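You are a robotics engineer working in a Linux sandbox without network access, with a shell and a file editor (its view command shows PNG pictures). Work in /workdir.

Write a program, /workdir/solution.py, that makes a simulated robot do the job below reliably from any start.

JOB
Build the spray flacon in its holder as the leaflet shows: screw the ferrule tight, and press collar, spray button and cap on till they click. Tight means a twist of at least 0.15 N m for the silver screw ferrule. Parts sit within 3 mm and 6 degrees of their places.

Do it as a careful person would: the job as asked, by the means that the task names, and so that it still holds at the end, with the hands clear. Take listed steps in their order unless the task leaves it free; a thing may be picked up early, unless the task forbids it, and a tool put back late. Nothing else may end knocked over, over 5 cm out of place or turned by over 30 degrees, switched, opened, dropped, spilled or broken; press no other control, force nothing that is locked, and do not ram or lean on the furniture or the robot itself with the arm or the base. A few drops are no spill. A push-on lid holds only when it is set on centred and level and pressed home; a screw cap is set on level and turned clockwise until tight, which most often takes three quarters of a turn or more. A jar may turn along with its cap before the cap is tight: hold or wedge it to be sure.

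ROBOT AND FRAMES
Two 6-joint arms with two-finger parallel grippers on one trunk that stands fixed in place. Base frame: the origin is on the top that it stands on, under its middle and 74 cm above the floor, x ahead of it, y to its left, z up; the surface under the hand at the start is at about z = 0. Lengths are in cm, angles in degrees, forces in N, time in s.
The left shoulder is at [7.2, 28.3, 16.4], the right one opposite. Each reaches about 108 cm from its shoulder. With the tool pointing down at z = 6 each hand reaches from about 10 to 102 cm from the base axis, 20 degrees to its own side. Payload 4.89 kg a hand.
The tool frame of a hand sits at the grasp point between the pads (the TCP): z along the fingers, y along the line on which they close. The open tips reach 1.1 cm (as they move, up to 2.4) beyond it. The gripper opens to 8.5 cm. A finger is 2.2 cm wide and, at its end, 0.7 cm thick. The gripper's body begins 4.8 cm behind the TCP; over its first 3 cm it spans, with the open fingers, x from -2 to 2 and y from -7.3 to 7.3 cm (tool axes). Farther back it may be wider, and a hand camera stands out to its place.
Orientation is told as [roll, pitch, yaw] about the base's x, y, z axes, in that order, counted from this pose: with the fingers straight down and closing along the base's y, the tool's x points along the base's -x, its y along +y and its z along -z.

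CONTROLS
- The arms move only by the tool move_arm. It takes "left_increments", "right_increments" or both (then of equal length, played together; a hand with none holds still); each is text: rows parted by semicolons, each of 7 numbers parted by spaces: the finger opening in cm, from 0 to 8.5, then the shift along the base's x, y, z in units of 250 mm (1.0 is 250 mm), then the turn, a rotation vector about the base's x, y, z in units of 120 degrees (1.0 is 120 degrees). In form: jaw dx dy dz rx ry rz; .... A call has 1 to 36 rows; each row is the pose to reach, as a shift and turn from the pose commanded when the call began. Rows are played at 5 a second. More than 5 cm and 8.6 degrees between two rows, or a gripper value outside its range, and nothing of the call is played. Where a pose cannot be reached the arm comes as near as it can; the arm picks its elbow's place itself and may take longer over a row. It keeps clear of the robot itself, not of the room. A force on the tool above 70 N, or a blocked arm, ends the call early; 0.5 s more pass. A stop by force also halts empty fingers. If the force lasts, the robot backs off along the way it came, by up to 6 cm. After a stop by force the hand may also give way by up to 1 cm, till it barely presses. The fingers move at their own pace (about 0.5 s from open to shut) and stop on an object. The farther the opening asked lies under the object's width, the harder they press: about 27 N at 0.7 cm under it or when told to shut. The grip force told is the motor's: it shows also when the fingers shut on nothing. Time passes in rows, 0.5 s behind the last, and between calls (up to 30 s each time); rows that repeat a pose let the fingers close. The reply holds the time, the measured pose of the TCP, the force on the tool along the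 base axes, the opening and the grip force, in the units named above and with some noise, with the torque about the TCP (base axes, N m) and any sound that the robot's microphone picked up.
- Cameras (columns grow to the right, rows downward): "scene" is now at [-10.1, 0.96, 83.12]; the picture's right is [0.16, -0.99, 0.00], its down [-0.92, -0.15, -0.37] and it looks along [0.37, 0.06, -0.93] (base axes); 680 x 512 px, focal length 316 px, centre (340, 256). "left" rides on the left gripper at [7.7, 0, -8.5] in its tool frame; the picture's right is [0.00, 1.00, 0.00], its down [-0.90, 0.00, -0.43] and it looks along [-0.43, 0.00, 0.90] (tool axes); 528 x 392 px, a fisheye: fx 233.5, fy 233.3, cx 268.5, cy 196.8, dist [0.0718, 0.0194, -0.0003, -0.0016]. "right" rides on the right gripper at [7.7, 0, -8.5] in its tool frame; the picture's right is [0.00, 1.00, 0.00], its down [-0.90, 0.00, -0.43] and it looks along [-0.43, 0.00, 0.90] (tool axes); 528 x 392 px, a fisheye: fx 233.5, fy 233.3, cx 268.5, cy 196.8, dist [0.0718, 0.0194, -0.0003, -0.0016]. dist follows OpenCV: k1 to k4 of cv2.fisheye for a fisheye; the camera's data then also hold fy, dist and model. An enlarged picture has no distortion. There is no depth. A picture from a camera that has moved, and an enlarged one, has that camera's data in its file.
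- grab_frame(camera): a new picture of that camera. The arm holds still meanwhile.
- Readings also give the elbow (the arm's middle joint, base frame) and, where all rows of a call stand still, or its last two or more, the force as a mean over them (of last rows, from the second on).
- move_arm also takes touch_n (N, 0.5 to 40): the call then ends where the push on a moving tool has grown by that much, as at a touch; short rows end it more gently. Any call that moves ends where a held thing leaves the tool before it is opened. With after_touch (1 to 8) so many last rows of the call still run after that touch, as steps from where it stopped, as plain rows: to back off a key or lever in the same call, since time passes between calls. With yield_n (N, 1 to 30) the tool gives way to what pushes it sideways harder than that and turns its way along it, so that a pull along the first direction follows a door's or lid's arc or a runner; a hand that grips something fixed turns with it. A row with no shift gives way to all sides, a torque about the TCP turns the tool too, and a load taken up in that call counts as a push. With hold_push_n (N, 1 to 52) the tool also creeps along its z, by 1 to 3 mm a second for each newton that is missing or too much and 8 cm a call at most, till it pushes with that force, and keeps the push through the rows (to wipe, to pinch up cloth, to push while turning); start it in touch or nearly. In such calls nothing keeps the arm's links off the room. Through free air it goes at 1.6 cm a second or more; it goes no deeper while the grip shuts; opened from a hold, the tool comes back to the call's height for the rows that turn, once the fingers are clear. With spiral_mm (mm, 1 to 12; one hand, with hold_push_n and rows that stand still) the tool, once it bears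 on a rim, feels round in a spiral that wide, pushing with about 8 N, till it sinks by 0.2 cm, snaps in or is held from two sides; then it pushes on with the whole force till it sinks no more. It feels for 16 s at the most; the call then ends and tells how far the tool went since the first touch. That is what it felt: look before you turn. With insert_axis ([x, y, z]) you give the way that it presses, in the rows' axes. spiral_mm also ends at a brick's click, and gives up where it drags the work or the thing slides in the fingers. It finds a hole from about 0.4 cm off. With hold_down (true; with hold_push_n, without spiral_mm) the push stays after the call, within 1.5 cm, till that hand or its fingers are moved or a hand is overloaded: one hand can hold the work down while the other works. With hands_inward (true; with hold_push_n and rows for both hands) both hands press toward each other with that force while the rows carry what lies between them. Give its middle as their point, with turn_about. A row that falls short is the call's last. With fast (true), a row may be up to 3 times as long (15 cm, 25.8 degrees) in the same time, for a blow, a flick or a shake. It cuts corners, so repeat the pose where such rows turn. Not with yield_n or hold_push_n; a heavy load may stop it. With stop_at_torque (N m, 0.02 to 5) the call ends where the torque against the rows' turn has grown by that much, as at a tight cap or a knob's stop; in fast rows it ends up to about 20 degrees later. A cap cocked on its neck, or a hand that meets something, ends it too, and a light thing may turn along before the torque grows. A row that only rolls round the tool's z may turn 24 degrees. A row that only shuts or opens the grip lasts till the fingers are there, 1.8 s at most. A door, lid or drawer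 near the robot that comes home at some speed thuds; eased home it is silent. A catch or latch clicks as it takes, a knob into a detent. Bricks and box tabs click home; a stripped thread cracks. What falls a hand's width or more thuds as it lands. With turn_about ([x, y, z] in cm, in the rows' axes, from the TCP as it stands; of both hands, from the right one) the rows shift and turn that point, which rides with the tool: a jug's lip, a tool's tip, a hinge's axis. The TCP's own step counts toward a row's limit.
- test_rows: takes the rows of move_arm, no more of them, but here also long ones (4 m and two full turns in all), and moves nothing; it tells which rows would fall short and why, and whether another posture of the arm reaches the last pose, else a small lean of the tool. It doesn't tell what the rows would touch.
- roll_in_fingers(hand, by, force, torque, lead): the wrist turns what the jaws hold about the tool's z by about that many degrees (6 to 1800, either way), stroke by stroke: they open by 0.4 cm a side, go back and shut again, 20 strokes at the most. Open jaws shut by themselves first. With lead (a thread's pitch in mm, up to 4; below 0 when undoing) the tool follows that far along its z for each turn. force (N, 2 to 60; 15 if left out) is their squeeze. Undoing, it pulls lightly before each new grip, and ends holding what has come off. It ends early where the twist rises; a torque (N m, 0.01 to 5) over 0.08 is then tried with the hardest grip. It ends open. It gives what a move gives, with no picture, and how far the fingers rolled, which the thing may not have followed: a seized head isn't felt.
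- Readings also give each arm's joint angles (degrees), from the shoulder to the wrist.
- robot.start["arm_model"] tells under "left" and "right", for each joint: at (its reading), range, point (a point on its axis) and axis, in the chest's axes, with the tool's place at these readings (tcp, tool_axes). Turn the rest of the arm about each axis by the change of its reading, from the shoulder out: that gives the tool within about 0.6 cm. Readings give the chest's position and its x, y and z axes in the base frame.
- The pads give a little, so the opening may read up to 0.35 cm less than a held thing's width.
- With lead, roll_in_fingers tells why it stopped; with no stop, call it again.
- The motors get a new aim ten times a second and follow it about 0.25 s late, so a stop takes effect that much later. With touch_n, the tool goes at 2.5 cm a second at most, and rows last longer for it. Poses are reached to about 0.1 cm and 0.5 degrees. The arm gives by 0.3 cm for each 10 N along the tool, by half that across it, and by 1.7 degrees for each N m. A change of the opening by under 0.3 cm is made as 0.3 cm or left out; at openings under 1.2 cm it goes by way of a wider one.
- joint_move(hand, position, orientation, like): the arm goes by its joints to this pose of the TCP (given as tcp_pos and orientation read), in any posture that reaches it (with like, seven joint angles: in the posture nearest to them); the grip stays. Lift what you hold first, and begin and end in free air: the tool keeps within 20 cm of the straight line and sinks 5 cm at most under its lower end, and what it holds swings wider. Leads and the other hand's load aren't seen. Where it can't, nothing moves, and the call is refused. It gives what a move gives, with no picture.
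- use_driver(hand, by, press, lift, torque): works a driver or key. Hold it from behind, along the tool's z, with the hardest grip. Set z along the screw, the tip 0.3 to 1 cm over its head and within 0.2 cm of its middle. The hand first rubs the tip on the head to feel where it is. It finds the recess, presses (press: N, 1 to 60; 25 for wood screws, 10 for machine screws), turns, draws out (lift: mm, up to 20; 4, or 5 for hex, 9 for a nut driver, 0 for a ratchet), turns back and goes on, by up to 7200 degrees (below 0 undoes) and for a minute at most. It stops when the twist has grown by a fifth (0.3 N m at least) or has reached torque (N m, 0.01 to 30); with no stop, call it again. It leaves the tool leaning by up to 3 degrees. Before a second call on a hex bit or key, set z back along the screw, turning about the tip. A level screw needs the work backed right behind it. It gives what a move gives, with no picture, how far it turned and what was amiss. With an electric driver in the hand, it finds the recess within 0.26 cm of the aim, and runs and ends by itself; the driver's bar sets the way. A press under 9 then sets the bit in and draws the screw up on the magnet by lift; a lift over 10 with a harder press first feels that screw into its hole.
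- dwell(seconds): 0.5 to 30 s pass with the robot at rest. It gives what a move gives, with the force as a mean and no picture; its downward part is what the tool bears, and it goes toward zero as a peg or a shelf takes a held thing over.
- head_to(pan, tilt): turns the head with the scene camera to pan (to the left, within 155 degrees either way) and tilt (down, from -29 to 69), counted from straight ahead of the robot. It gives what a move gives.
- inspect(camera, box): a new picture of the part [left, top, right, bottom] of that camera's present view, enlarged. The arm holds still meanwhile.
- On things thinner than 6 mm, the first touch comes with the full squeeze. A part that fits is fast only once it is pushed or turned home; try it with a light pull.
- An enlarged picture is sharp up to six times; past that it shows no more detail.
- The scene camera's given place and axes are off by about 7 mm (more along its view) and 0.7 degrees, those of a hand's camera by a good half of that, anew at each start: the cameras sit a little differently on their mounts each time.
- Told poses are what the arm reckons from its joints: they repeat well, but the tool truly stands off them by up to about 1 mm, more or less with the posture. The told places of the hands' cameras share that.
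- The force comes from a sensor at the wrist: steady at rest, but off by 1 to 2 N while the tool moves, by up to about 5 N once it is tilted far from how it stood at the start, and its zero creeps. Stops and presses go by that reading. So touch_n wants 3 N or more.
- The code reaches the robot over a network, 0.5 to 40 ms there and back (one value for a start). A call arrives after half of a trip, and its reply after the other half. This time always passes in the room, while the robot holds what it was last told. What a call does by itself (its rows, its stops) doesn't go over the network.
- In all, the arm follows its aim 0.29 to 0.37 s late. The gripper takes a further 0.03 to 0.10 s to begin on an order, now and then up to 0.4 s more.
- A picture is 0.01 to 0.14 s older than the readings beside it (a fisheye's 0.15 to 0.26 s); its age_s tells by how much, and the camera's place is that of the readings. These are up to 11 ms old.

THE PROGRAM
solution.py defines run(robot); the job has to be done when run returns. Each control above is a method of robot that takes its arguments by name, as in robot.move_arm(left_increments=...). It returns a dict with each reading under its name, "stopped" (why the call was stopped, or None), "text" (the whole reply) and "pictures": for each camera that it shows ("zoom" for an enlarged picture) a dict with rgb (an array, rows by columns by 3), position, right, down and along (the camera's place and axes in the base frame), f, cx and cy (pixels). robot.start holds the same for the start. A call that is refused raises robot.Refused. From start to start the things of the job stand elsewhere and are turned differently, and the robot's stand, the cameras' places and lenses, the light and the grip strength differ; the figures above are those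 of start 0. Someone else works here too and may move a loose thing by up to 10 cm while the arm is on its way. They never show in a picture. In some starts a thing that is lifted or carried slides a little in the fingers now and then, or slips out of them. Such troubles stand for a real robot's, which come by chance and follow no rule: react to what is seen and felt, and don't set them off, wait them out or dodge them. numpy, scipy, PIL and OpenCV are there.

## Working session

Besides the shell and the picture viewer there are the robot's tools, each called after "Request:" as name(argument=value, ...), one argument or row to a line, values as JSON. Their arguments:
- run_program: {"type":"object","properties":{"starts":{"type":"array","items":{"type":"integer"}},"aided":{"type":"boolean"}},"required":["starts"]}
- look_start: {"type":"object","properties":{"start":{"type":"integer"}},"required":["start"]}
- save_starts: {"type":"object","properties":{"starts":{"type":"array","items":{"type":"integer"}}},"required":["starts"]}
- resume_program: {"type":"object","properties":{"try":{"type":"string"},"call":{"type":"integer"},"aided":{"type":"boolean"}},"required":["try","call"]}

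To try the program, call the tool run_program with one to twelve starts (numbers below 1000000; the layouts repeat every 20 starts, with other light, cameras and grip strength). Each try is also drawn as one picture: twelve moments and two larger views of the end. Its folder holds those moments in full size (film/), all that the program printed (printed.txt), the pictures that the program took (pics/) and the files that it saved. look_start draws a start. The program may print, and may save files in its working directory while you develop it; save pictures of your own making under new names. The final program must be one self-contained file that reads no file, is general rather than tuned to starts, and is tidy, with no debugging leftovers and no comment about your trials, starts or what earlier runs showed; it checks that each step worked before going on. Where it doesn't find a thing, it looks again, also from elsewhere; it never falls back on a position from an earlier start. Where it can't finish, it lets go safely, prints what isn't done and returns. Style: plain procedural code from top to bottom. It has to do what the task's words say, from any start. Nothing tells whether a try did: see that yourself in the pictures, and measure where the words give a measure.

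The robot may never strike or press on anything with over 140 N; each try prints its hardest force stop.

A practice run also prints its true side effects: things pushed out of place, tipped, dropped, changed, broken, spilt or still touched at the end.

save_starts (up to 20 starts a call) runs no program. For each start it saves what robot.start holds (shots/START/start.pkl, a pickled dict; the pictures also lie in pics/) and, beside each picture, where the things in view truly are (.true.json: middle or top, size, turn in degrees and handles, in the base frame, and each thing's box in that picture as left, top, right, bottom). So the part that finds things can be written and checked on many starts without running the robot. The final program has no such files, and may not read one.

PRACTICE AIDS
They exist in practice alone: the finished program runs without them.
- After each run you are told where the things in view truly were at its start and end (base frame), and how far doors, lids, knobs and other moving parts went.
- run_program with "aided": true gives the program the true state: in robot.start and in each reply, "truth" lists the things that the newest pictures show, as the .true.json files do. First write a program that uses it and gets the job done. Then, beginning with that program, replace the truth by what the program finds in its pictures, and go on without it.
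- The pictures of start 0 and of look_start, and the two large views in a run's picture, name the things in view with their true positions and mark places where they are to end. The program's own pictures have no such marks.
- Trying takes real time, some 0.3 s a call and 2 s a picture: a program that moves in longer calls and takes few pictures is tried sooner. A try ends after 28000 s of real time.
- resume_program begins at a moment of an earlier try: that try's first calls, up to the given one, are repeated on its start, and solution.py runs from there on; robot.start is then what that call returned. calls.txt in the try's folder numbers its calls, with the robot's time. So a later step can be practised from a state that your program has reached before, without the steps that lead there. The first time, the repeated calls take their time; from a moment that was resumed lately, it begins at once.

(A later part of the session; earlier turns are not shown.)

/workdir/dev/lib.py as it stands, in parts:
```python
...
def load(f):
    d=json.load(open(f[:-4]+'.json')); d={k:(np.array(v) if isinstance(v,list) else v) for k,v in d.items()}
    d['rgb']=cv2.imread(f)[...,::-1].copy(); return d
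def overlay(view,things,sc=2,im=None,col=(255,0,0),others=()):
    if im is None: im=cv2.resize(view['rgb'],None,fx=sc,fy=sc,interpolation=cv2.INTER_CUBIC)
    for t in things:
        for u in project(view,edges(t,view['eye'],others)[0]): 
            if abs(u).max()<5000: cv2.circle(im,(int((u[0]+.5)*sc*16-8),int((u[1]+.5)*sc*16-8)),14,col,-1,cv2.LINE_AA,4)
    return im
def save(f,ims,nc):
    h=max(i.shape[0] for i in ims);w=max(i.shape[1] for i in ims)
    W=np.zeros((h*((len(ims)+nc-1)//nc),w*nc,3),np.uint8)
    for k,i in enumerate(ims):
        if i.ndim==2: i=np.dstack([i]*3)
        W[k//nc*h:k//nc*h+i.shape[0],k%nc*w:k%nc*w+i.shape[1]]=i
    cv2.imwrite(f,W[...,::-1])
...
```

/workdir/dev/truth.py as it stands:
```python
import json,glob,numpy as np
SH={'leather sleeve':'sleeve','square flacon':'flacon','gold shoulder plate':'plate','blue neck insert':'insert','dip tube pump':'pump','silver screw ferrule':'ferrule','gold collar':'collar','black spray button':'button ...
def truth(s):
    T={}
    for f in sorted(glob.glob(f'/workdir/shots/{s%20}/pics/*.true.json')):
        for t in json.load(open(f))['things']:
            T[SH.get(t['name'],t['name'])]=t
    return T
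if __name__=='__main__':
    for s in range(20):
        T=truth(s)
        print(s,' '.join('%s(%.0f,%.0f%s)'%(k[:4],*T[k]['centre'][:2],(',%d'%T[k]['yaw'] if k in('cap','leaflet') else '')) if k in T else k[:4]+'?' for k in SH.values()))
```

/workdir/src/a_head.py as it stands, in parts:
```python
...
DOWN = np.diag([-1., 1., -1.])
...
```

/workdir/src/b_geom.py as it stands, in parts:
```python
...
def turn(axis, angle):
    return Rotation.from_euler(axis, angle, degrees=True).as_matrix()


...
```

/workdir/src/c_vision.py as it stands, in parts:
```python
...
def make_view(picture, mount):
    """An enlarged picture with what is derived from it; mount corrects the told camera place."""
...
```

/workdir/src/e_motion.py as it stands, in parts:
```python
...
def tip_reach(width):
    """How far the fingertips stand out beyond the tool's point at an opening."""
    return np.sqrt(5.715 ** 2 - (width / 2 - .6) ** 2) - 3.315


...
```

```bash
cd /workdir && cat >> dev/lib.py <<'E'
def getrun(d):
    d=glob.glob(f'/workdir/runs/{d}*')[0]
    L=pickle.load(open(d+'/log.pkl','rb'))['log']; F=sorted(glob.glob(d+'/pics/*_zoom.png'))[-len(L):]
    for l,f in zip(L,F): l['file']=f
    return L
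def getview(l): return make_view(load(l['file']),l['mount'])
def getfingers(l):
    p,R=l['tool']; w=l['width']
    return [('finger',p+R@[0,s*(w/2+.4),tip_reach(w)-2],R) for s in(-1,1)]
def inhand(l):
    p,R=l['tool']; n,m,Q=l['held']; return (n,p+R@m,R@Q)
def label(im,s):
    im=np.ascontiguousarray(im); cv2.putText(im,s,(4,16),0,.55,(0,0,0),3); cv2.putText(im,s,(4,16),0,.55,(255,255,0),1); return im
E
cat > dev/t5.py <<'E'
from lib import *
L=getrun('015')
ims=[]
for i,l in enumerate(L):
    p,R=l['tool']; c,A=l['told']
    if l['who']=='measure_in_hand':
        print(i,l['held'][0],'cam in tool',(c-p)@R,Rotation.from_matrix(R.T@A).as_rotvec(degrees=True),'held',l['held'][1], [(t['centre'],t['tilt']) for t in l['truth'] if l['held'][0] in t['name']],inhand(l)[1])
        v=getview(l); t=inhand(l)
        ims.append(label(overlay(v,[t],1,others=getfingers(l)),f'{i}'))
save('pics/m.png',[cv2.resize(i,(470,470),interpolation=cv2.INTER_AREA) for i in ims],4)
E
python dev/t5.py; awk '$1>308 && $1<355' runs/015_start40/trace.txt | cut -c1-170
```

```text
9 sleeve cam in tool [ 7.605  0.074 -8.467] [-20.054 -20.021  88.397] held [-0.007 -0.     2.415] [([32.9, 6.8, 5.7], 0)] [32.93   6.683  5.625]
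12 flacon cam in tool [ 7.595  0.07  -8.474] [-20.086 -19.954  88.391] held [-0.042  0.     2.34 ] [([32.9, 6.5, 10.4], 0), ([56.2, 7.8, 13.3], 0)] [32.918  6.636 10.35 ]
15 plate cam in tool [ 7.765 -0.076 -8.486] [-19.913 -20.037  88.319] held [-0.044 -0.     1.9  ] [([33.0, 6.6, 12.3], 0)] [32.956  6.71  12.29 ]
17 plate cam in tool [ 7.616  0.079 -8.487] [-20.058 -19.987  88.351] held [0.072 0.    1.91 ] [([33.0, 6.7, 12.0], 1)] [32.997  6.604 12.32 ]
19 plate cam in tool [ 7.582  0.053 -8.474] [-20.126 -19.927  88.338] held [0.007 0.    1.89 ] [([32.9, 6.7, 12.3], 0)] [32.923  6.566 12.34 ]
22 insert cam in tool [ 7.58   0.095 -8.463] [-20.031 -19.989  88.392] held [0.018 0.    2.49 ] [([33.0, 6.5, 12.4], 0)] [33.006  6.583 12.47 ]
25 pump cam in tool [ 7.75   0.064 -8.493] [-19.985 -19.86   88.423] held [0.033 0.    5.39 ] [([32.8, 6.6, 17.4], 1)] [33.038  6.641 17.39 ]
28 ferrule cam in tool [ 7.636 -0.121 -8.456] [-20.009 -20.012  88.358] held [-0.01 -0.    1.98] [([32.9, 6.7, 15.7], 1)] [32.949  6.776 15.72 ]
31 collar cam in tool [ 7.76   0.082 -8.47 ] [-19.983 -19.967  88.422] held [-0.03 -0.    1.3 ] [([32.8, 6.6, 16.0], 0)] [32.91   6.622 15.99 ]
36 button cam in tool [ 7.718 -0.089 -8.467] [-19.891 -20.083  88.365] held [-0.015  0.     2.18 ] [([32.9, 6.6, 15.1], 0)] [32.905  6.708 15.04 ]
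44 cap cam in tool [ 7.768 -0.066 -8.493] [-19.877 -19.994  88.325] held [-0.062 -0.     2.22 ] [([32.9, 6.7, 17.6], 0)] [32.898  6.738 17.56 ]
 309.0    mv r [  32.95    6.74   12.4  -102.94    0.  ] {'hold_push_n': 4, 'stop_at_torque': 0.08} STOP [32.94, 6.66, 12.27] [-0.2, 0.6, 105.7] F [0.4, -0.5, 0.5] T -0.0
 309.9    mv r [ 32.94   6.66  12.27 105.7    0.6 ] {}  [32.94, 6.66, 12.27] [-0.2, 0.6, 105.9] F [0.8, -0.9, 0.5] T -0.03 w 2.35 30.2 
 311.7    mv r [ 32.94   6.66  12.27 101.7    0.6 ] {}  [32.93, 6.65, 12.27] [-0.2, 0.6, 102.1] F [0.2, -0.6, -0.2] T 0.03 w 2.35 29.8 
 313.6    mv r [32.94  6.66 12.27 97.7   0.6 ] {}  [32.94, 6.64, 12.27] [-0.2, 0.6, 98.2] F [0.2, 0.0, 0.2] T 0.04 w 2.35 30.1 
 315.4    mv r [32.94  6.66 12.27 93.7   0.6 ] {}  [32.95, 6.64, 12.26] [-0.2, 0.5, 94.1] F [0.7, -0.8, -0.5] T 0.09 w 2.35 30.3 
 317.3    mv r [32.94  6.66 12.27 89.7   0.6 ] {}  [32.97, 6.64, 12.26] [0.0, 0.5, 90.3] F [0.2, -0.3, -0.1] T 0.15 w 2.33 29.6 
 319.2    mv r [32.94  6.66 12.27 85.7   0.6 ] {}  [32.96, 6.64, 12.26] [-0.1, 0.4, 86.3] F [0.8, 0.0, 0.2] T 0.18 w 2.33 30.1 
 321.1    mv r [32.94  6.66 12.27 81.7   0.6 ] {}  [32.96, 6.65, 12.26] [-0.2, 0.4, 82.5] F [1.0, -0.2, -0.3] T 0.25 w 2.33 29.6 
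 322.9    mv r [32.94  6.66 12.27 77.7   0.6 ] {}  [32.96, 6.66, 12.26] [-0.1, 0.3, 78.6] F [2.7, -0.1, -0.2] T 0.37 w 2.33 30.0 
 324.8    mv r [32.94  6.66 12.27 73.7   0.6 ] {}  [32.96, 6.67, 12.26] [-0.1, 0.4, 74.4] F [1.1, -0.1, -0.4] T 0.31 w 2.35 29.9 
 326.7    mv r [32.94  6.66 12.27 69.7   0.6 ] {}  [32.99, 6.67, 12.25] [-0.2, 0.3, 70.5] F [1.3, -0.8, 0.1] T 0.25 w 2.35 29.7 
 328.6    mv r [32.94  6.66 12.27 65.7   0.6 ] {}  [32.96, 6.67, 12.26] [-0.1, 0.4, 66.4] F [1.4, -0.7, 0.2] T 0.23 w 2.4 29.9 
 330.5    mv r [32.94  6.66 12.27 61.7   0.6 ] {}  [32.99, 6.66, 12.25] [-0.2, 0.4, 62.6] F [1.2, -0.9, -0.1] T 0.18 w 2.4 29.7 
 332.4    mv r [32.94  6.66 12.27 57.7   0.6 ] {}  [32.97, 6.66, 12.25] [-0.2, 0.4, 58.2] F [1.5, -0.4, 0.2] T 0.12 w 2.4 30.0 
 334.2    mv r [32.94  6.66 12.27 53.7   0.6 ] {}  [32.98, 6.64, 12.25] [-0.1, 0.6, 54.1] F [1.2, -0.9, -0.4] T 0.06 w 2.35 30.0 
 336.1    mv r [32.94  6.66 12.27 49.7   0.6 ] {}  [32.94, 6.62, 12.25] [-0.3, 0.5, 50.5] F [0.9, -0.8, 0.0] T 0.17 w 2.33 30.1 
 338.0    mv r [32.94  6.66 12.27 45.7   0.6 ] {}  [32.98, 6.63, 12.25] [-0.2, 0.5, 46.5] F [2.9, -1.5, 0.0] T 0.34 w 2.33 29.9 
 339.8    mv r [32.94  6.66 12.27 41.7   0.6 ] {}  [32.95, 6.65, 12.25] [-0.3, 0.4, 42.6] F [2.3, -0.8, -0.2] T 0.3 w 2.35 29.6 
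 341.7    mv r [32.94  6.66 12.27 37.7   0.6 ] {}  [32.96, 6.63, 12.25] [-0.3, 0.7, 38.3] F [1.0, -0.2, 0.2] T 0.26 w 2.35 29.8 
 343.6    mv r [32.94  6.66 12.27 33.7   0.6 ] {}  [33.02, 6.7, 12.25] [-0.5, 0.6, 34.3] F [1.0, -1.8, -0.5] T 0.2 w 2.4 30.3 
 345.4    mv r [32.94  6.66 12.27 29.7   0.6 ] {}  [32.96, 6.62, 12.26] [-0.2, 0.5, 30.2] F [0.5, -1.4, -0.1] T 0.17 w 2.4 29.7 
 347.3    mv r [32.94  6.66 12.27 25.7   0.6 ] {}  [32.95, 6.66, 12.28] [-0.5, 0.3, 26.2] F [1.5, -1.3, 0.1] T 0.11 w 2.35 30.3 
 349.1    mv r [32.94  6.66 12.27 21.7   0.6 ] {}  [32.95, 6.64, 12.27] [-0.1, 0.6, 22.0] F [0.5, -2.1, 0.3] T 0.03 w 2.35 29.6 
 351.0    mv r [32.94  6.66 12.27 17.7   0.6 ] {}  [32.98, 6.62, 12.26] [-0.3, 0.5, 18.5] F [1.2, -1.4, 0.1] T 0.2 w 2.33 29.7 
 352.9    mv r [32.94  6.66 12.27 13.7   0.6 ] {}  [32.98, 6.63, 12.27] [-0.3, 0.6, 14.6] F [1.8, -1.4, -0.2] T 0.36 w 2.33 29.7 
 353.9 screw_tight ([ 33.16   6.72  12.38 207.24   0.  ], [-0.3 -1.  -0.3]) -> True
 353.9 put_on (ferrule) -> True
```

View /workdir/pics/m.png

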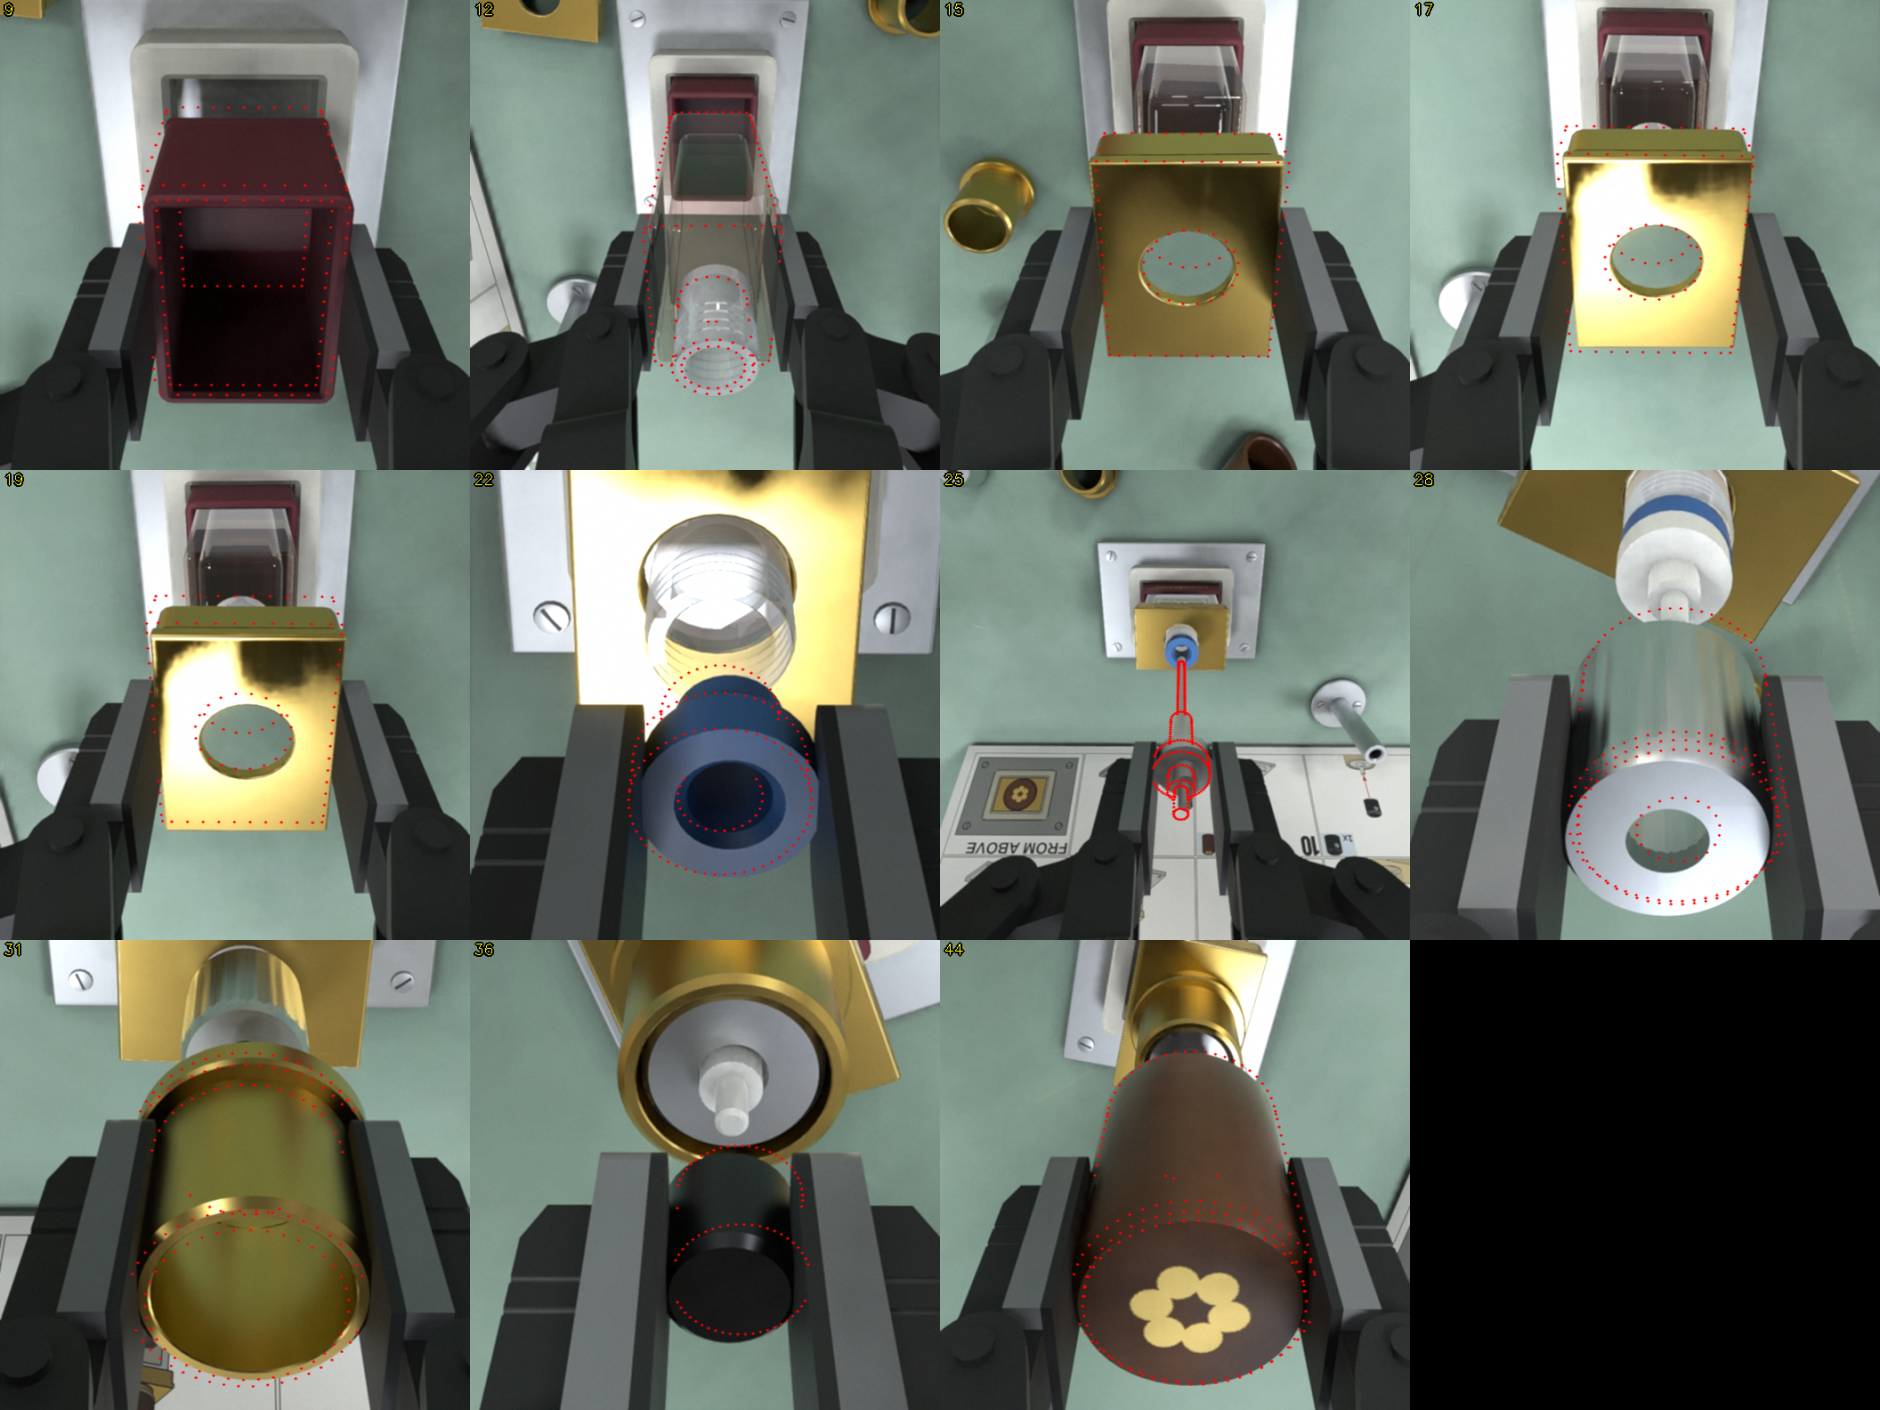

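```bash
cd /workdir && cat > dev/t6.py <<'E'
from lib import *
L=getrun('015')
A0=np.c_[[0,1,0],[-.9026,0,-.4305],[-.4305,0,.9026]]
for i,l in enumerate(L):
    if i%2 and i>12: continue
    p,R=l['tool']; c,A=l['told']
    Rc=A@A0.T
    print(i,l['who'][:8],p,'cam-tcp base',c-p-Rc@[7.7,0,-8.5],'rot base',Rotation.from_matrix(Rc@R.T).as_rotvec(degrees=True))
for s in (0,1,2,3):
    st=pickle.load(open(f'shots/{s}/start.pkl','rb'))
    for h in('left','right'):
        q=st['pictures'][h]; A=np.c_[q['right'],q['down'],q['along']]; Rc=A@A0.T; R=turn('xyz',st[h+'_orientation'])@DOWN
        print(s,h,st[h+'_tcp_pos'],q['position']-st[h+'_tcp_pos']-Rc@[7.7,0,-8.5],Rotation.from_matrix(Rc@R.T).as_rotvec(degrees=True))
E
python dev/t6.py
```

```text
0 overview [ 46.03 -18.    35.99] cam-tcp base [-0.105  0.101 -0.034] rot base [0.063 0.102 0.036]
1 overview [ 28.01 -17.98  35.99] cam-tcp base [-0.076  0.08  -0.035] rot base [0.048 0.108 0.045]
2 overview [27.98 17.98 35.99] cam-tcp base [-0.067  0.105 -0.045] rot base [0.013 0.113 0.054]
3 overview [46.01 18.01 36.  ] cam-tcp base [-0.041  0.079 -0.018] rot base [0.035 0.038 0.051]
4 calibrat [31.44  1.68 15.03] cam-tcp base [-0.078  0.117 -0.036] rot base [0.047 0.12  0.026]
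5 calibrat [31.36 11.7  15.04] cam-tcp base [-0.079  0.106 -0.028] rot base [0.008 0.028 0.062]
6 calibrat [33.37  6.71 15.  ] cam-tcp base [-0.075  0.104 -0.017] rot base [ 0.067  0.062 -0.018]
7 calibrat [33.39  6.73 14.99] cam-tcp base [-0.077  0.074 -0.027] rot base [0.031 0.028 0.064]
8 approach [25.04 13.18  9.05] cam-tcp base [-0.095  0.075 -0.032] rot base [0.094 0.114 0.015]
9 measure_ [32.93  6.68  8.04] cam-tcp base [-0.074  0.102 -0.027] rot base [ 0.05   0.026 -0.021]
10 check_se [33.    6.49  8.87] cam-tcp base [-0.097  0.074 -0.017] rot base [0.054 0.023 0.004]
11 approach [35.57 -5.86 14.48] cam-tcp base [-0.092  0.1   -0.03 ] rot base [ 0.071  0.02  -0.024]
12 measure_ [32.91  6.59 12.69] cam-tcp base [-0.083  0.109 -0.023] rot base [0.028 0.085 0.001]
14 approach [40.97  0.26  6.7 ] cam-tcp base [-0.088  0.093 -0.025] rot base [0.07  0.134 0.027]
16 approach [36.03 -8.06  6.7 ] cam-tcp base [-0.052  0.089 -0.036] rot base [0.049 0.124 0.044]
18 approach [35.96 -8.07  6.68] cam-tcp base [-0.071  0.104 -0.058] rot base [0.037 0.039 0.012]
20 check_se [33.14  6.37 13.03] cam-tcp base [-0.081  0.118  0.018] rot base [-0.013  0.076 -0.049]
22 measure_ [33.01  6.61 14.96] cam-tcp base [-0.097  0.123 -0.035] rot base [ 0.015  0.03  -0.01 ]
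24 approach [42.14 20.7  16.41] cam-tcp base [-0.064  0.099 -0.028] rot base [0.004 0.084 0.031]
26 check_se [33.08  6.69 17.39] cam-tcp base [-0.04   0.092 -0.039] rot base [0.013 0.069 0.013]
28 measure_ [32.96  6.77 17.7 ] cam-tcp base [-0.113  0.077 -0.041] rot base [-0.003  0.019  0.016]
30 approach [23.58  0.41  8.57] cam-tcp base [-0.068  0.096 -0.009] rot base [ 0.087  0.092 -0.004]
32 check_se [32.95  6.54 16.3 ] cam-tcp base [-0.058  0.092 -0.015] rot base [0.048 0.044 0.06 ]
34 find_mar [15.37  6.13  6.76] cam-tcp base [-0.084  0.079 -0.041] rot base [0.028 0.021 0.065]
36 measure_ [32.91  6.73 17.22] cam-tcp base [-0.094  0.057 -0.035] rot base [ 0.054  0.109 -0.014]
38 approach [ 36.96 -20.67   9.36] cam-tcp base [-0.084  0.052 -0.028] rot base [0.098 0.081 0.003]
40 approach [ 39.95 -17.95   9.38] cam-tcp base [-0.066  0.065 -0.034] rot base [0.013 0.065 0.   ]
42 approach [ 40.32 -17.87  10.69] cam-tcp base [-0.07   0.061 -0.02 ] rot base [0.072 0.023 0.04 ]
44 measure_ [32.88  6.79 19.78] cam-tcp base [-0.087  0.064 -0.017] rot base [0.057 0.099 0.045]
0 left [60.83, 33.2, 30.47] [-0.016  0.053 -0.037] [ 0.023 -0.026  0.033]
0 right [53.08, -18.05, 30.95] [ 0.095 -0.042 -0.015] [0.043 0.038 0.043]
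1 left [52.05, 41.52, 31.44] [-0.021  0.026 -0.089] [-0.03   0.068 -0.038]
1 right [38.79, 0.54, 34.51] [ 0.101 -0.092 -0.059] [-0.077  0.092  0.029]
2 left [51.26, 22.82, 25.08] [-0.006 -0.014 -0.068] [-0.052 -0.095  0.033]
2 right [49.79, -25.84, 24.85] [0.052 0.136 0.021] [-0.001 -0.082  0.045]
3 left [52.83, 52.58, 29.0] [-0.001 -0.009 -0.078] [0.097 0.038 0.052]
3 right [56.05, -2.42, 32.9] [-0.015  0.107 -0.025] [0.13  0.038 0.049]
```

```bash
cd /workdir && ls && cat build.sh && wc -l src/*.py dev/*.py && cat src/a_head.py src/b_geom.py src/c_vision.py
```

```text
build.sh
dev
mont.py
pics
runs
shots
showtruth.py
solution.py
src
start0
#!/bin/bash
cd /workdir
cat src/*.py > solution.py
if [ "$1" != "clean" ]; then
echo "TRACE=['best_sighting','choose_grasp','sight','nozzle_direction','ring_harmonic','foot_end_checked','sink','press_home','screw_tight','put_on','check_seat','pick_up','search_for']" >> solution.py
cat dev/hooks.py >> solution.py; fi
python -m pyflakes solution.py 2>/dev/null | head; python -c "import ast;ast.parse(open('solution.py').read())"; wc -l solution.py
   56 src/a_head.py
   92 src/b_geom.py
  141 src/c_vision.py
  109 src/d_detect.py
  238 src/e_motion.py
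  143 src/f_find.py
  251 src/g_pick.py
  212 src/h_build.py
   47 dev/base.py
   16 dev/c1.py
   18 dev/c2.py
   23 dev/e1.py
   21 dev/e2.py
   20 dev/e3.py
   12 dev/e4.py
   28 dev/e5.py
   44 dev/e6.py
   12 dev/e7.py
   31 dev/fit.py
   17 dev/g1.py
   71 dev/hooks.py
   21 dev/lay.py
   39 dev/lib.py
   28 dev/mech.py
   14 dev/ortho.py
   23 dev/t1.py
   14 dev/t2.py
   19 dev/t3.py
   10 dev/t4.py
   10 dev/t5.py
   13 dev/t6.py
   12 dev/truth.py
 1805 total
"""Builds the spray flacon in its holder. Lengths are in cm, angles in degrees, forces in N."""
import cv2
import numpy as np
from scipy.ndimage import distance_transform_edt, map_coordinates
from scipy.optimize import least_squares
from scipy.spatial.transform import Rotation

# Every thing is a stack of prisms: (bottom, top, half length, half width, corner radius, solid).
SHAPES = {
    'holder': [(0, .8, 6.13, 4.54, .1, 1), (.8, 2.35, 3.8, 3., .8, 1), (.8, 2.35, 2.83, 2.03, .1, 0)],
    'stand': [(0, .35, 2.4, 2.4, 2.4, 1), (.35, 7.75, .8, .8, .8, 1)],
    'sleeve': [(0, 3.55, 2.75, 1.95, .3, 1), (.4, 3.55, 2.43, 1.63, .05, 0)],
    'flacon': [(0, 7.25, 2.4, 1.6, .3, 1), (7.25, 9, .88, .88, .88, 1), (7.25, 9, .68, .68, .68, 0)],
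    'plate': [(0, 1.2, 2.73, 1.93, .05, 1), (0, 1.2, 1.05, 1.05, 1.05, 0)],
    'insert': [(0, .9, .65, .65, .65, 1), (.9, 1.5, .91, .91, .91, 1), (0, 1.4, .425, .425, .425, 0)],
    'pump': [(0, 5.5, .15, .15, .15, 1), (5.5, 8.1, .4, .4, .4, 1), (8.1, 8.7, .9, .9, .9, 1),
             (8.7, 9.4, .4, .4, .4, 1), (9.4, 10.3, .2, .2, .2, 1)],
    'ferrule': [(0, 2.45, 1.2, 1.2, 1.2, 1), (2.45, 2.6, 1.09, 1.09, 1.09, 1), (0, 2.6, .45, .45, .45, 0)],
    'collar': [(0, .35, 1.8, 1.8, 1.8, 1), (.35, 3.02, 1.47, 1.47, 1.47, 1), (0, 3.1, 1.25, 1.25, 1.25, 0)],
    'button': [(0, 1.32, .69, .69, .69, 1)],
    'cap': [(0, 5., 1.95, 1.95, 1.95, 1), (5., 5.2, 1.75, 1.75, 1.75, 1), (0, 4.6, 1.5, 1.5, 1.5, 0)],
    'finger': [(0, 4, 1.15, .45, .05, 1)],
}
# Colour ranges against the table's colour: (less green, warmer, brighter), as logarithms.
GREY = ((.055, .2), (-.1, .12), (-2.5, 2))
GOLD = ((-.6, .04), (.13, 2), (-3, 2))
COLOURS = {
    'holder': [GREY], 'stand': [GREY], 'pump': [GREY], 'ferrule': [GREY], 'button': [GREY],
    'sleeve': [((.22, 2), (.03, .6), (-4, .2))],
    'flacon': [((.022, .16), (-.03, .2), (-.8, 1))],
    'plate': [GOLD, ((0, .2), (-.1, .2), (.3, 2))],
    'collar': [GOLD],
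    'insert': [((-.2, .4), (-2, -.14), (-3, 2))],
    'cap': [((.04, .26), (.15, .8), (-2.5, .3))],
}

# The leaflet's order, with each part's seat (height of its foot) and the fingertips' height on it.
ORDER = ['sleeve', 'flacon', 'plate', 'insert', 'pump', 'ferrule', 'collar', 'button', 'cap']
SEATS = {'sleeve': .8, 'flacon': 1.2, 'plate': 7.5, 'insert': 9.3, 'pump': 2.6, 'ferrule': 9.1,
         'collar': 8.7, 'button': 12.2, 'cap': 9.1}
TIPS = {'sleeve': 1.9, 'flacon': 4.5, 'plate': .25, 'insert': .85, 'pump': 8.15, 'ferrule': .9,
        'collar': .5, 'button': .45, 'cap': 2.6}
CLICKING = ('collar', 'button', 'cap')
PUMP_FOOT = .6
THREAD_LENGTH = .45
TIGHT = .22

DOWN = np.diag([-1., 1., -1.])
SIDE = {'right': 1, 'left': -1}
PARKED = {'right': (36, -46, 36, 0, 0), 'left': (36, 46, 36, 0, 0)}
SURVEY = [(46, -18), (28, -18), (28, 18), (46, 18)]
WIDER_SURVEY = [(54, 30), (36, 34), (22, 24), (20, 0), (38, 0), (56, 0), (54, -30), (36, -36), (22, -24)]

STATE = {}    # the robot, its last reply, the working hand and what that holds
ARMS = {}     # for each hand: its aim, its camera and the holder as it sees it
THINGS = {}   # name: (name, middle, rotation) of everything whose place is known


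# ---------------------------------------------------------------- geometry

def turn(axis, angle):
    return Rotation.from_euler(axis, angle, degrees=True).as_matrix()


def spin(vector):
    return Rotation.from_rotvec(vector, degrees=True).as_matrix()


def wrap(angle, period=360):
    return (angle + period / 2) % period - period / 2


def length(name):
    return max(prism[1] for prism in SHAPES[name])


def radius(name):
    return max(np.hypot(a - c, b - c) + c for _, _, a, b, c, _ in SHAPES[name])


def is_round(name):
    return SHAPES[name][0][2] == SHAPES[name][0][3]


def outline(a, b, corner, step):
    """Points and outward normals round a rectangle with rounded corners."""
    points, normals = [], []
    for k, (sx, sy) in enumerate(((1, 1), (-1, 1), (-1, -1), (1, -1))):
        hub = np.array([sx * (a - corner), sy * (b - corner)])
        n = max(1, round(corner * 1.57 / step), 5 * (a == corner))
        for angle in np.radians(90 * (k + (np.arange(n) + .5) / n)):
            normals.append(np.array([np.cos(angle), np.sin(angle)]))
            points.append(hub + corner * normals[-1])
        out = np.round([-np.sin(k * np.pi / 2), np.cos(k * np.pi / 2)])
        side = 2 * abs(hub[k % 2])
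        n = round(side / step)
        for s in (np.arange(n) + .5) / max(n, 1) * side:
            normals.append(out)
            points.append(hub + corner * out + s * np.array([-out[1], out[0]]))
    return np.array(points), np.array(normals)


def inside(thing, points):
    """Which of the points lie in the material of a thing (name, middle, rotation)."""
    name, middle, rotation = thing
    x, y, z = np.moveaxis((points - middle) @ rotation, -1, 0)
    x, y, z = abs(x), abs(y), z + length(name) / 2
    filled = np.zeros(z.shape, bool)
    for low, high, a, b, corner, solid in SHAPES[name]:
        slack = -.03 if solid else .03
        dx, dy = x - a + corner, y - b + corner
        within = np.hypot(np.maximum(dx, 0), np.maximum(dy, 0)) < corner + slack
        if solid:
            filled |= within & (z > low - slack) & (z < high + slack)
        else:
            filled &= ~(within & (z > low - slack) & (z < high + .3))
    return filled


OUTLINES = {}


def edges(thing, eye, others=()):
    """Points and tangents of the edges of a thing that can be seen from the eye."""
    name, middle, rotation = thing
    step = radius(name) / 9
    eye_local = (eye - middle) @ rotation
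    rows = []
    for prism in SHAPES[name]:
        low, high, a, b, corner, solid = prism
        if (name, prism) not in OUTLINES:
            OUTLINES[name, prism] = outline(a, b, corner, step)
        xy, out = OUTLINES[name, prism]
        for z in (low, high):
            rows.append(np.c_[xy, np.full(len(xy), z), -out[:, 1], out[:, 0], np.zeros(len(xy))])
        facing = ((eye_local[:2] - xy) * out).sum(1)
        for i in np.flatnonzero(facing * np.roll(facing, 1) < 0) if solid else ():
            limb = xy[i] + (xy[i - 1] - xy[i]) * facing[i] / (facing[i] - facing[i - 1])
            if a != b:
                limb = xy[i] if abs(out[i]).min() > .01 else xy[i - 1]
            rows += [[[*limb, z, 0, 0, 1]] for z in np.arange(low + step / 2, high, 1.5 * step)]
    rows = np.vstack(rows)
    points = (rows[:, :3] - [0, 0, length(name) / 2]) @ rotation.T + middle
    sight = eye - points
    sight /= np.linalg.norm(sight, axis=1)[:, None]
    rays = points[:, None] + sight[:, None] * np.geomspace(.08, 9, 30)[:, None]
    seen = ~np.any([inside(t, rays).any(1) for t in (thing, *others)], axis=0)
    return points[seen], rows[seen, 3:] @ rotation.T


# ---------------------------------------------------------------- pictures

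def make_view(picture, mount):
    """An enlarged picture with what is derived from it; mount corrects the told camera place."""
    view = {'rgb': picture['rgb'], 'f': picture['f'], 'bend': {},
            'centre': np.array([picture['cx'], picture['cy']]) - .5,
            'told': (np.array(picture['position'], float),
                     np.c_[picture['right'], picture['down'], picture['along']])}
    view['root'] = np.sqrt(picture['rgb'].astype(np.float32) + 10)
    return remount(view, mount)


def remount(view, mount):
    position, axes = view['told']
    view['eye'], view['axes'] = position + axes @ mount[:3], axes @ spin(mount[3:])
    return view


def project(view, points):
    local = (points - view['eye']) @ view['axes']
    return view['centre'] + view['f'] * local[..., :2] / np.maximum(local[..., 2:], .1)


def scale(view, point):
    """Pixels to the centimetre at a point."""
    return view['f'] / max((point - view['eye']) @ view['axes'][:, 2], 1)


def in_picture(view, pixels, margin=0):
    size = np.array(view['rgb'].shape[1::-1])
    return np.all((pixels >= margin) & (pixels <= size - 1 - margin), axis=-1)


def lookup(view, image, pixels):
    """The image's values at the pixels, zero outside the picture."""
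    valid = in_picture(view, pixels)
    index = np.where(valid[..., None], np.rint(pixels), 0).astype(int)
    return image[index[..., 1], index[..., 0]] * valid


def normals(view, points, tangents):
    along = project(view, points + .01 * tangents) - project(view, points)
    along /= np.linalg.norm(along, axis=1)[:, None] + 1e-9
    return np.c_[along[:, 1], -along[:, 0]]


def bend_map(view, blur):
    """Edge direction as a complex number of twice its angle, with a length near 1 on clear edges."""
    blur = max(.8, round(blur * 2) / 2)
    if blur not in view['bend']:
        soft = cv2.GaussianBlur(view['root'], (0, 0), blur)
        g = (cv2.Sobel(soft, cv2.CV_32F, 1, 0) + 1j * cv2.Sobel(soft, cv2.CV_32F, 0, 1)) * blur / 8
        view['bend'][blur] = (g * g).sum(2) / ((abs(g) ** 2).sum(2) + .15 ** 2)
    return view['bend'][blur]


def search(view, thing, reach, yaws=(0,), others=()):
    """Slides and turns a thing over the table to where its edges fit the picture best."""
    name, middle, rotation = thing
    step = max(reach / 7, .7 / scale(view, middle))
    field = bend_map(view, .6 * step * scale(view, middle))
    grid = np.arange(-reach, reach + 1e-6, step)
    shifts = np.stack(np.meshgrid(grid, grid), -1).reshape(-1, 2)
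    shifts -= shifts.mean(0)
    best = -1, thing
    for yaw in yaws:
        turned = turn('z', yaw) @ rotation
        points, tangents = edges((name, middle, turned), view['eye'], others)
        if len(points) < 8:
            continue
        pixels = project(view, points)
        slopes = np.stack([project(view, points + d) - pixels for d in np.eye(3)[:2]])
        direction = (normals(view, points, tangents) @ [1, -1j]) ** 2
        scores = (lookup(view, field, pixels + np.tensordot(shifts, slopes, 1)) * direction).real.mean(1)
        if scores.max() > best[0]:
            best = scores.max(), (name, middle + [*shifts[scores.argmax()], 0], turned)
    return best


def edge_marks(view, points, tangents, reach):
    """For each model point the nearest strong edge across it: pixel, normal and weight."""
    pixels, across = project(view, points), normals(view, points, tangents)
    if 'soft' not in view:
        view['soft'] = cv2.GaussianBlur(view['root'], (0, 0), .8)
    s = np.arange(-reach - 1, reach + 1.01, .25)
    profile = 0
    for side in (-1.5, 0, 1.5):
        q = pixels[:, None] + s[:, None] * across[:, None] + side * across[:, None, ::-1] * [1, -1]
        q = q.astype(np.float32)
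        profile = profile + cv2.remap(view['soft'], q[..., 0], q[..., 1], cv2.INTER_LINEAR,
                                      borderMode=cv2.BORDER_REPLICATE) / 3
    slope = np.linalg.norm(profile[:, 8:] - profile[:, :-8], axis=2) / 2
    s = s[4:-4]
    peaks = slope * ((slope >= np.roll(slope, 1, 1)) & (slope >= np.roll(slope, -1, 1)))
    peaks[:, [0, -1]] = 0
    k = (peaks * np.exp(-(s / reach) ** 2)).argmax(1)
    strength = peaks[np.arange(len(k)), k] * in_picture(view, pixels, 3)
    return pixels + s[k, None] * across, across, strength ** 2 / (strength ** 2 + .15 ** 2)


def shifted(thing, change):
    name, middle, rotation = thing
    return name, middle + change[:3], spin(change[3:]) @ rotation


def misfit(view, points, marks):
    pixels, across, weight = marks
    return ((project(view, points) - pixels) * across).sum(1) * weight


def refine(view, thing, freedom, others=(), reach=.15):
    """Fits a thing to the picture's edges; each row of freedom is a shift and turn it may make."""
    freedom = np.array(freedom, float)
    pixels_per_cm = scale(view, thing[1])
    for part in (1, .6, .35):
        points, tangents = edges(thing, view['eye'], others)
        if len(points) < 8:
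            return 0, thing
        span = max(1.5, reach * part * pixels_per_cm)
        marks = edge_marks(view, points, tangents, span)

        def residuals(amounts):
            change = amounts @ freedom
            moved = (points - thing[1]) @ spin(change[3:]).T + thing[1] + change[:3]
            return np.r_[misfit(view, moved, marks), amounts]

        fit = least_squares(residuals, np.zeros(len(freedom)), loss='cauchy', f_scale=span / 3,
                            diff_step=1e-3, max_nfev=15)
        thing = shifted(thing, fit.x @ freedom)
    return edge_score(view, thing, others), thing


def edge_score(view, thing, others=()):
    points, tangents = edges(thing, view['eye'], others)
    if len(points) < 8:
        return 0
    field = bend_map(view, .025 * scale(view, thing[1]))
    direction = (normals(view, points, tangents) @ [1, -1j]) ** 2
    return float((lookup(view, field, project(view, points)) * direction).real.mean())
```

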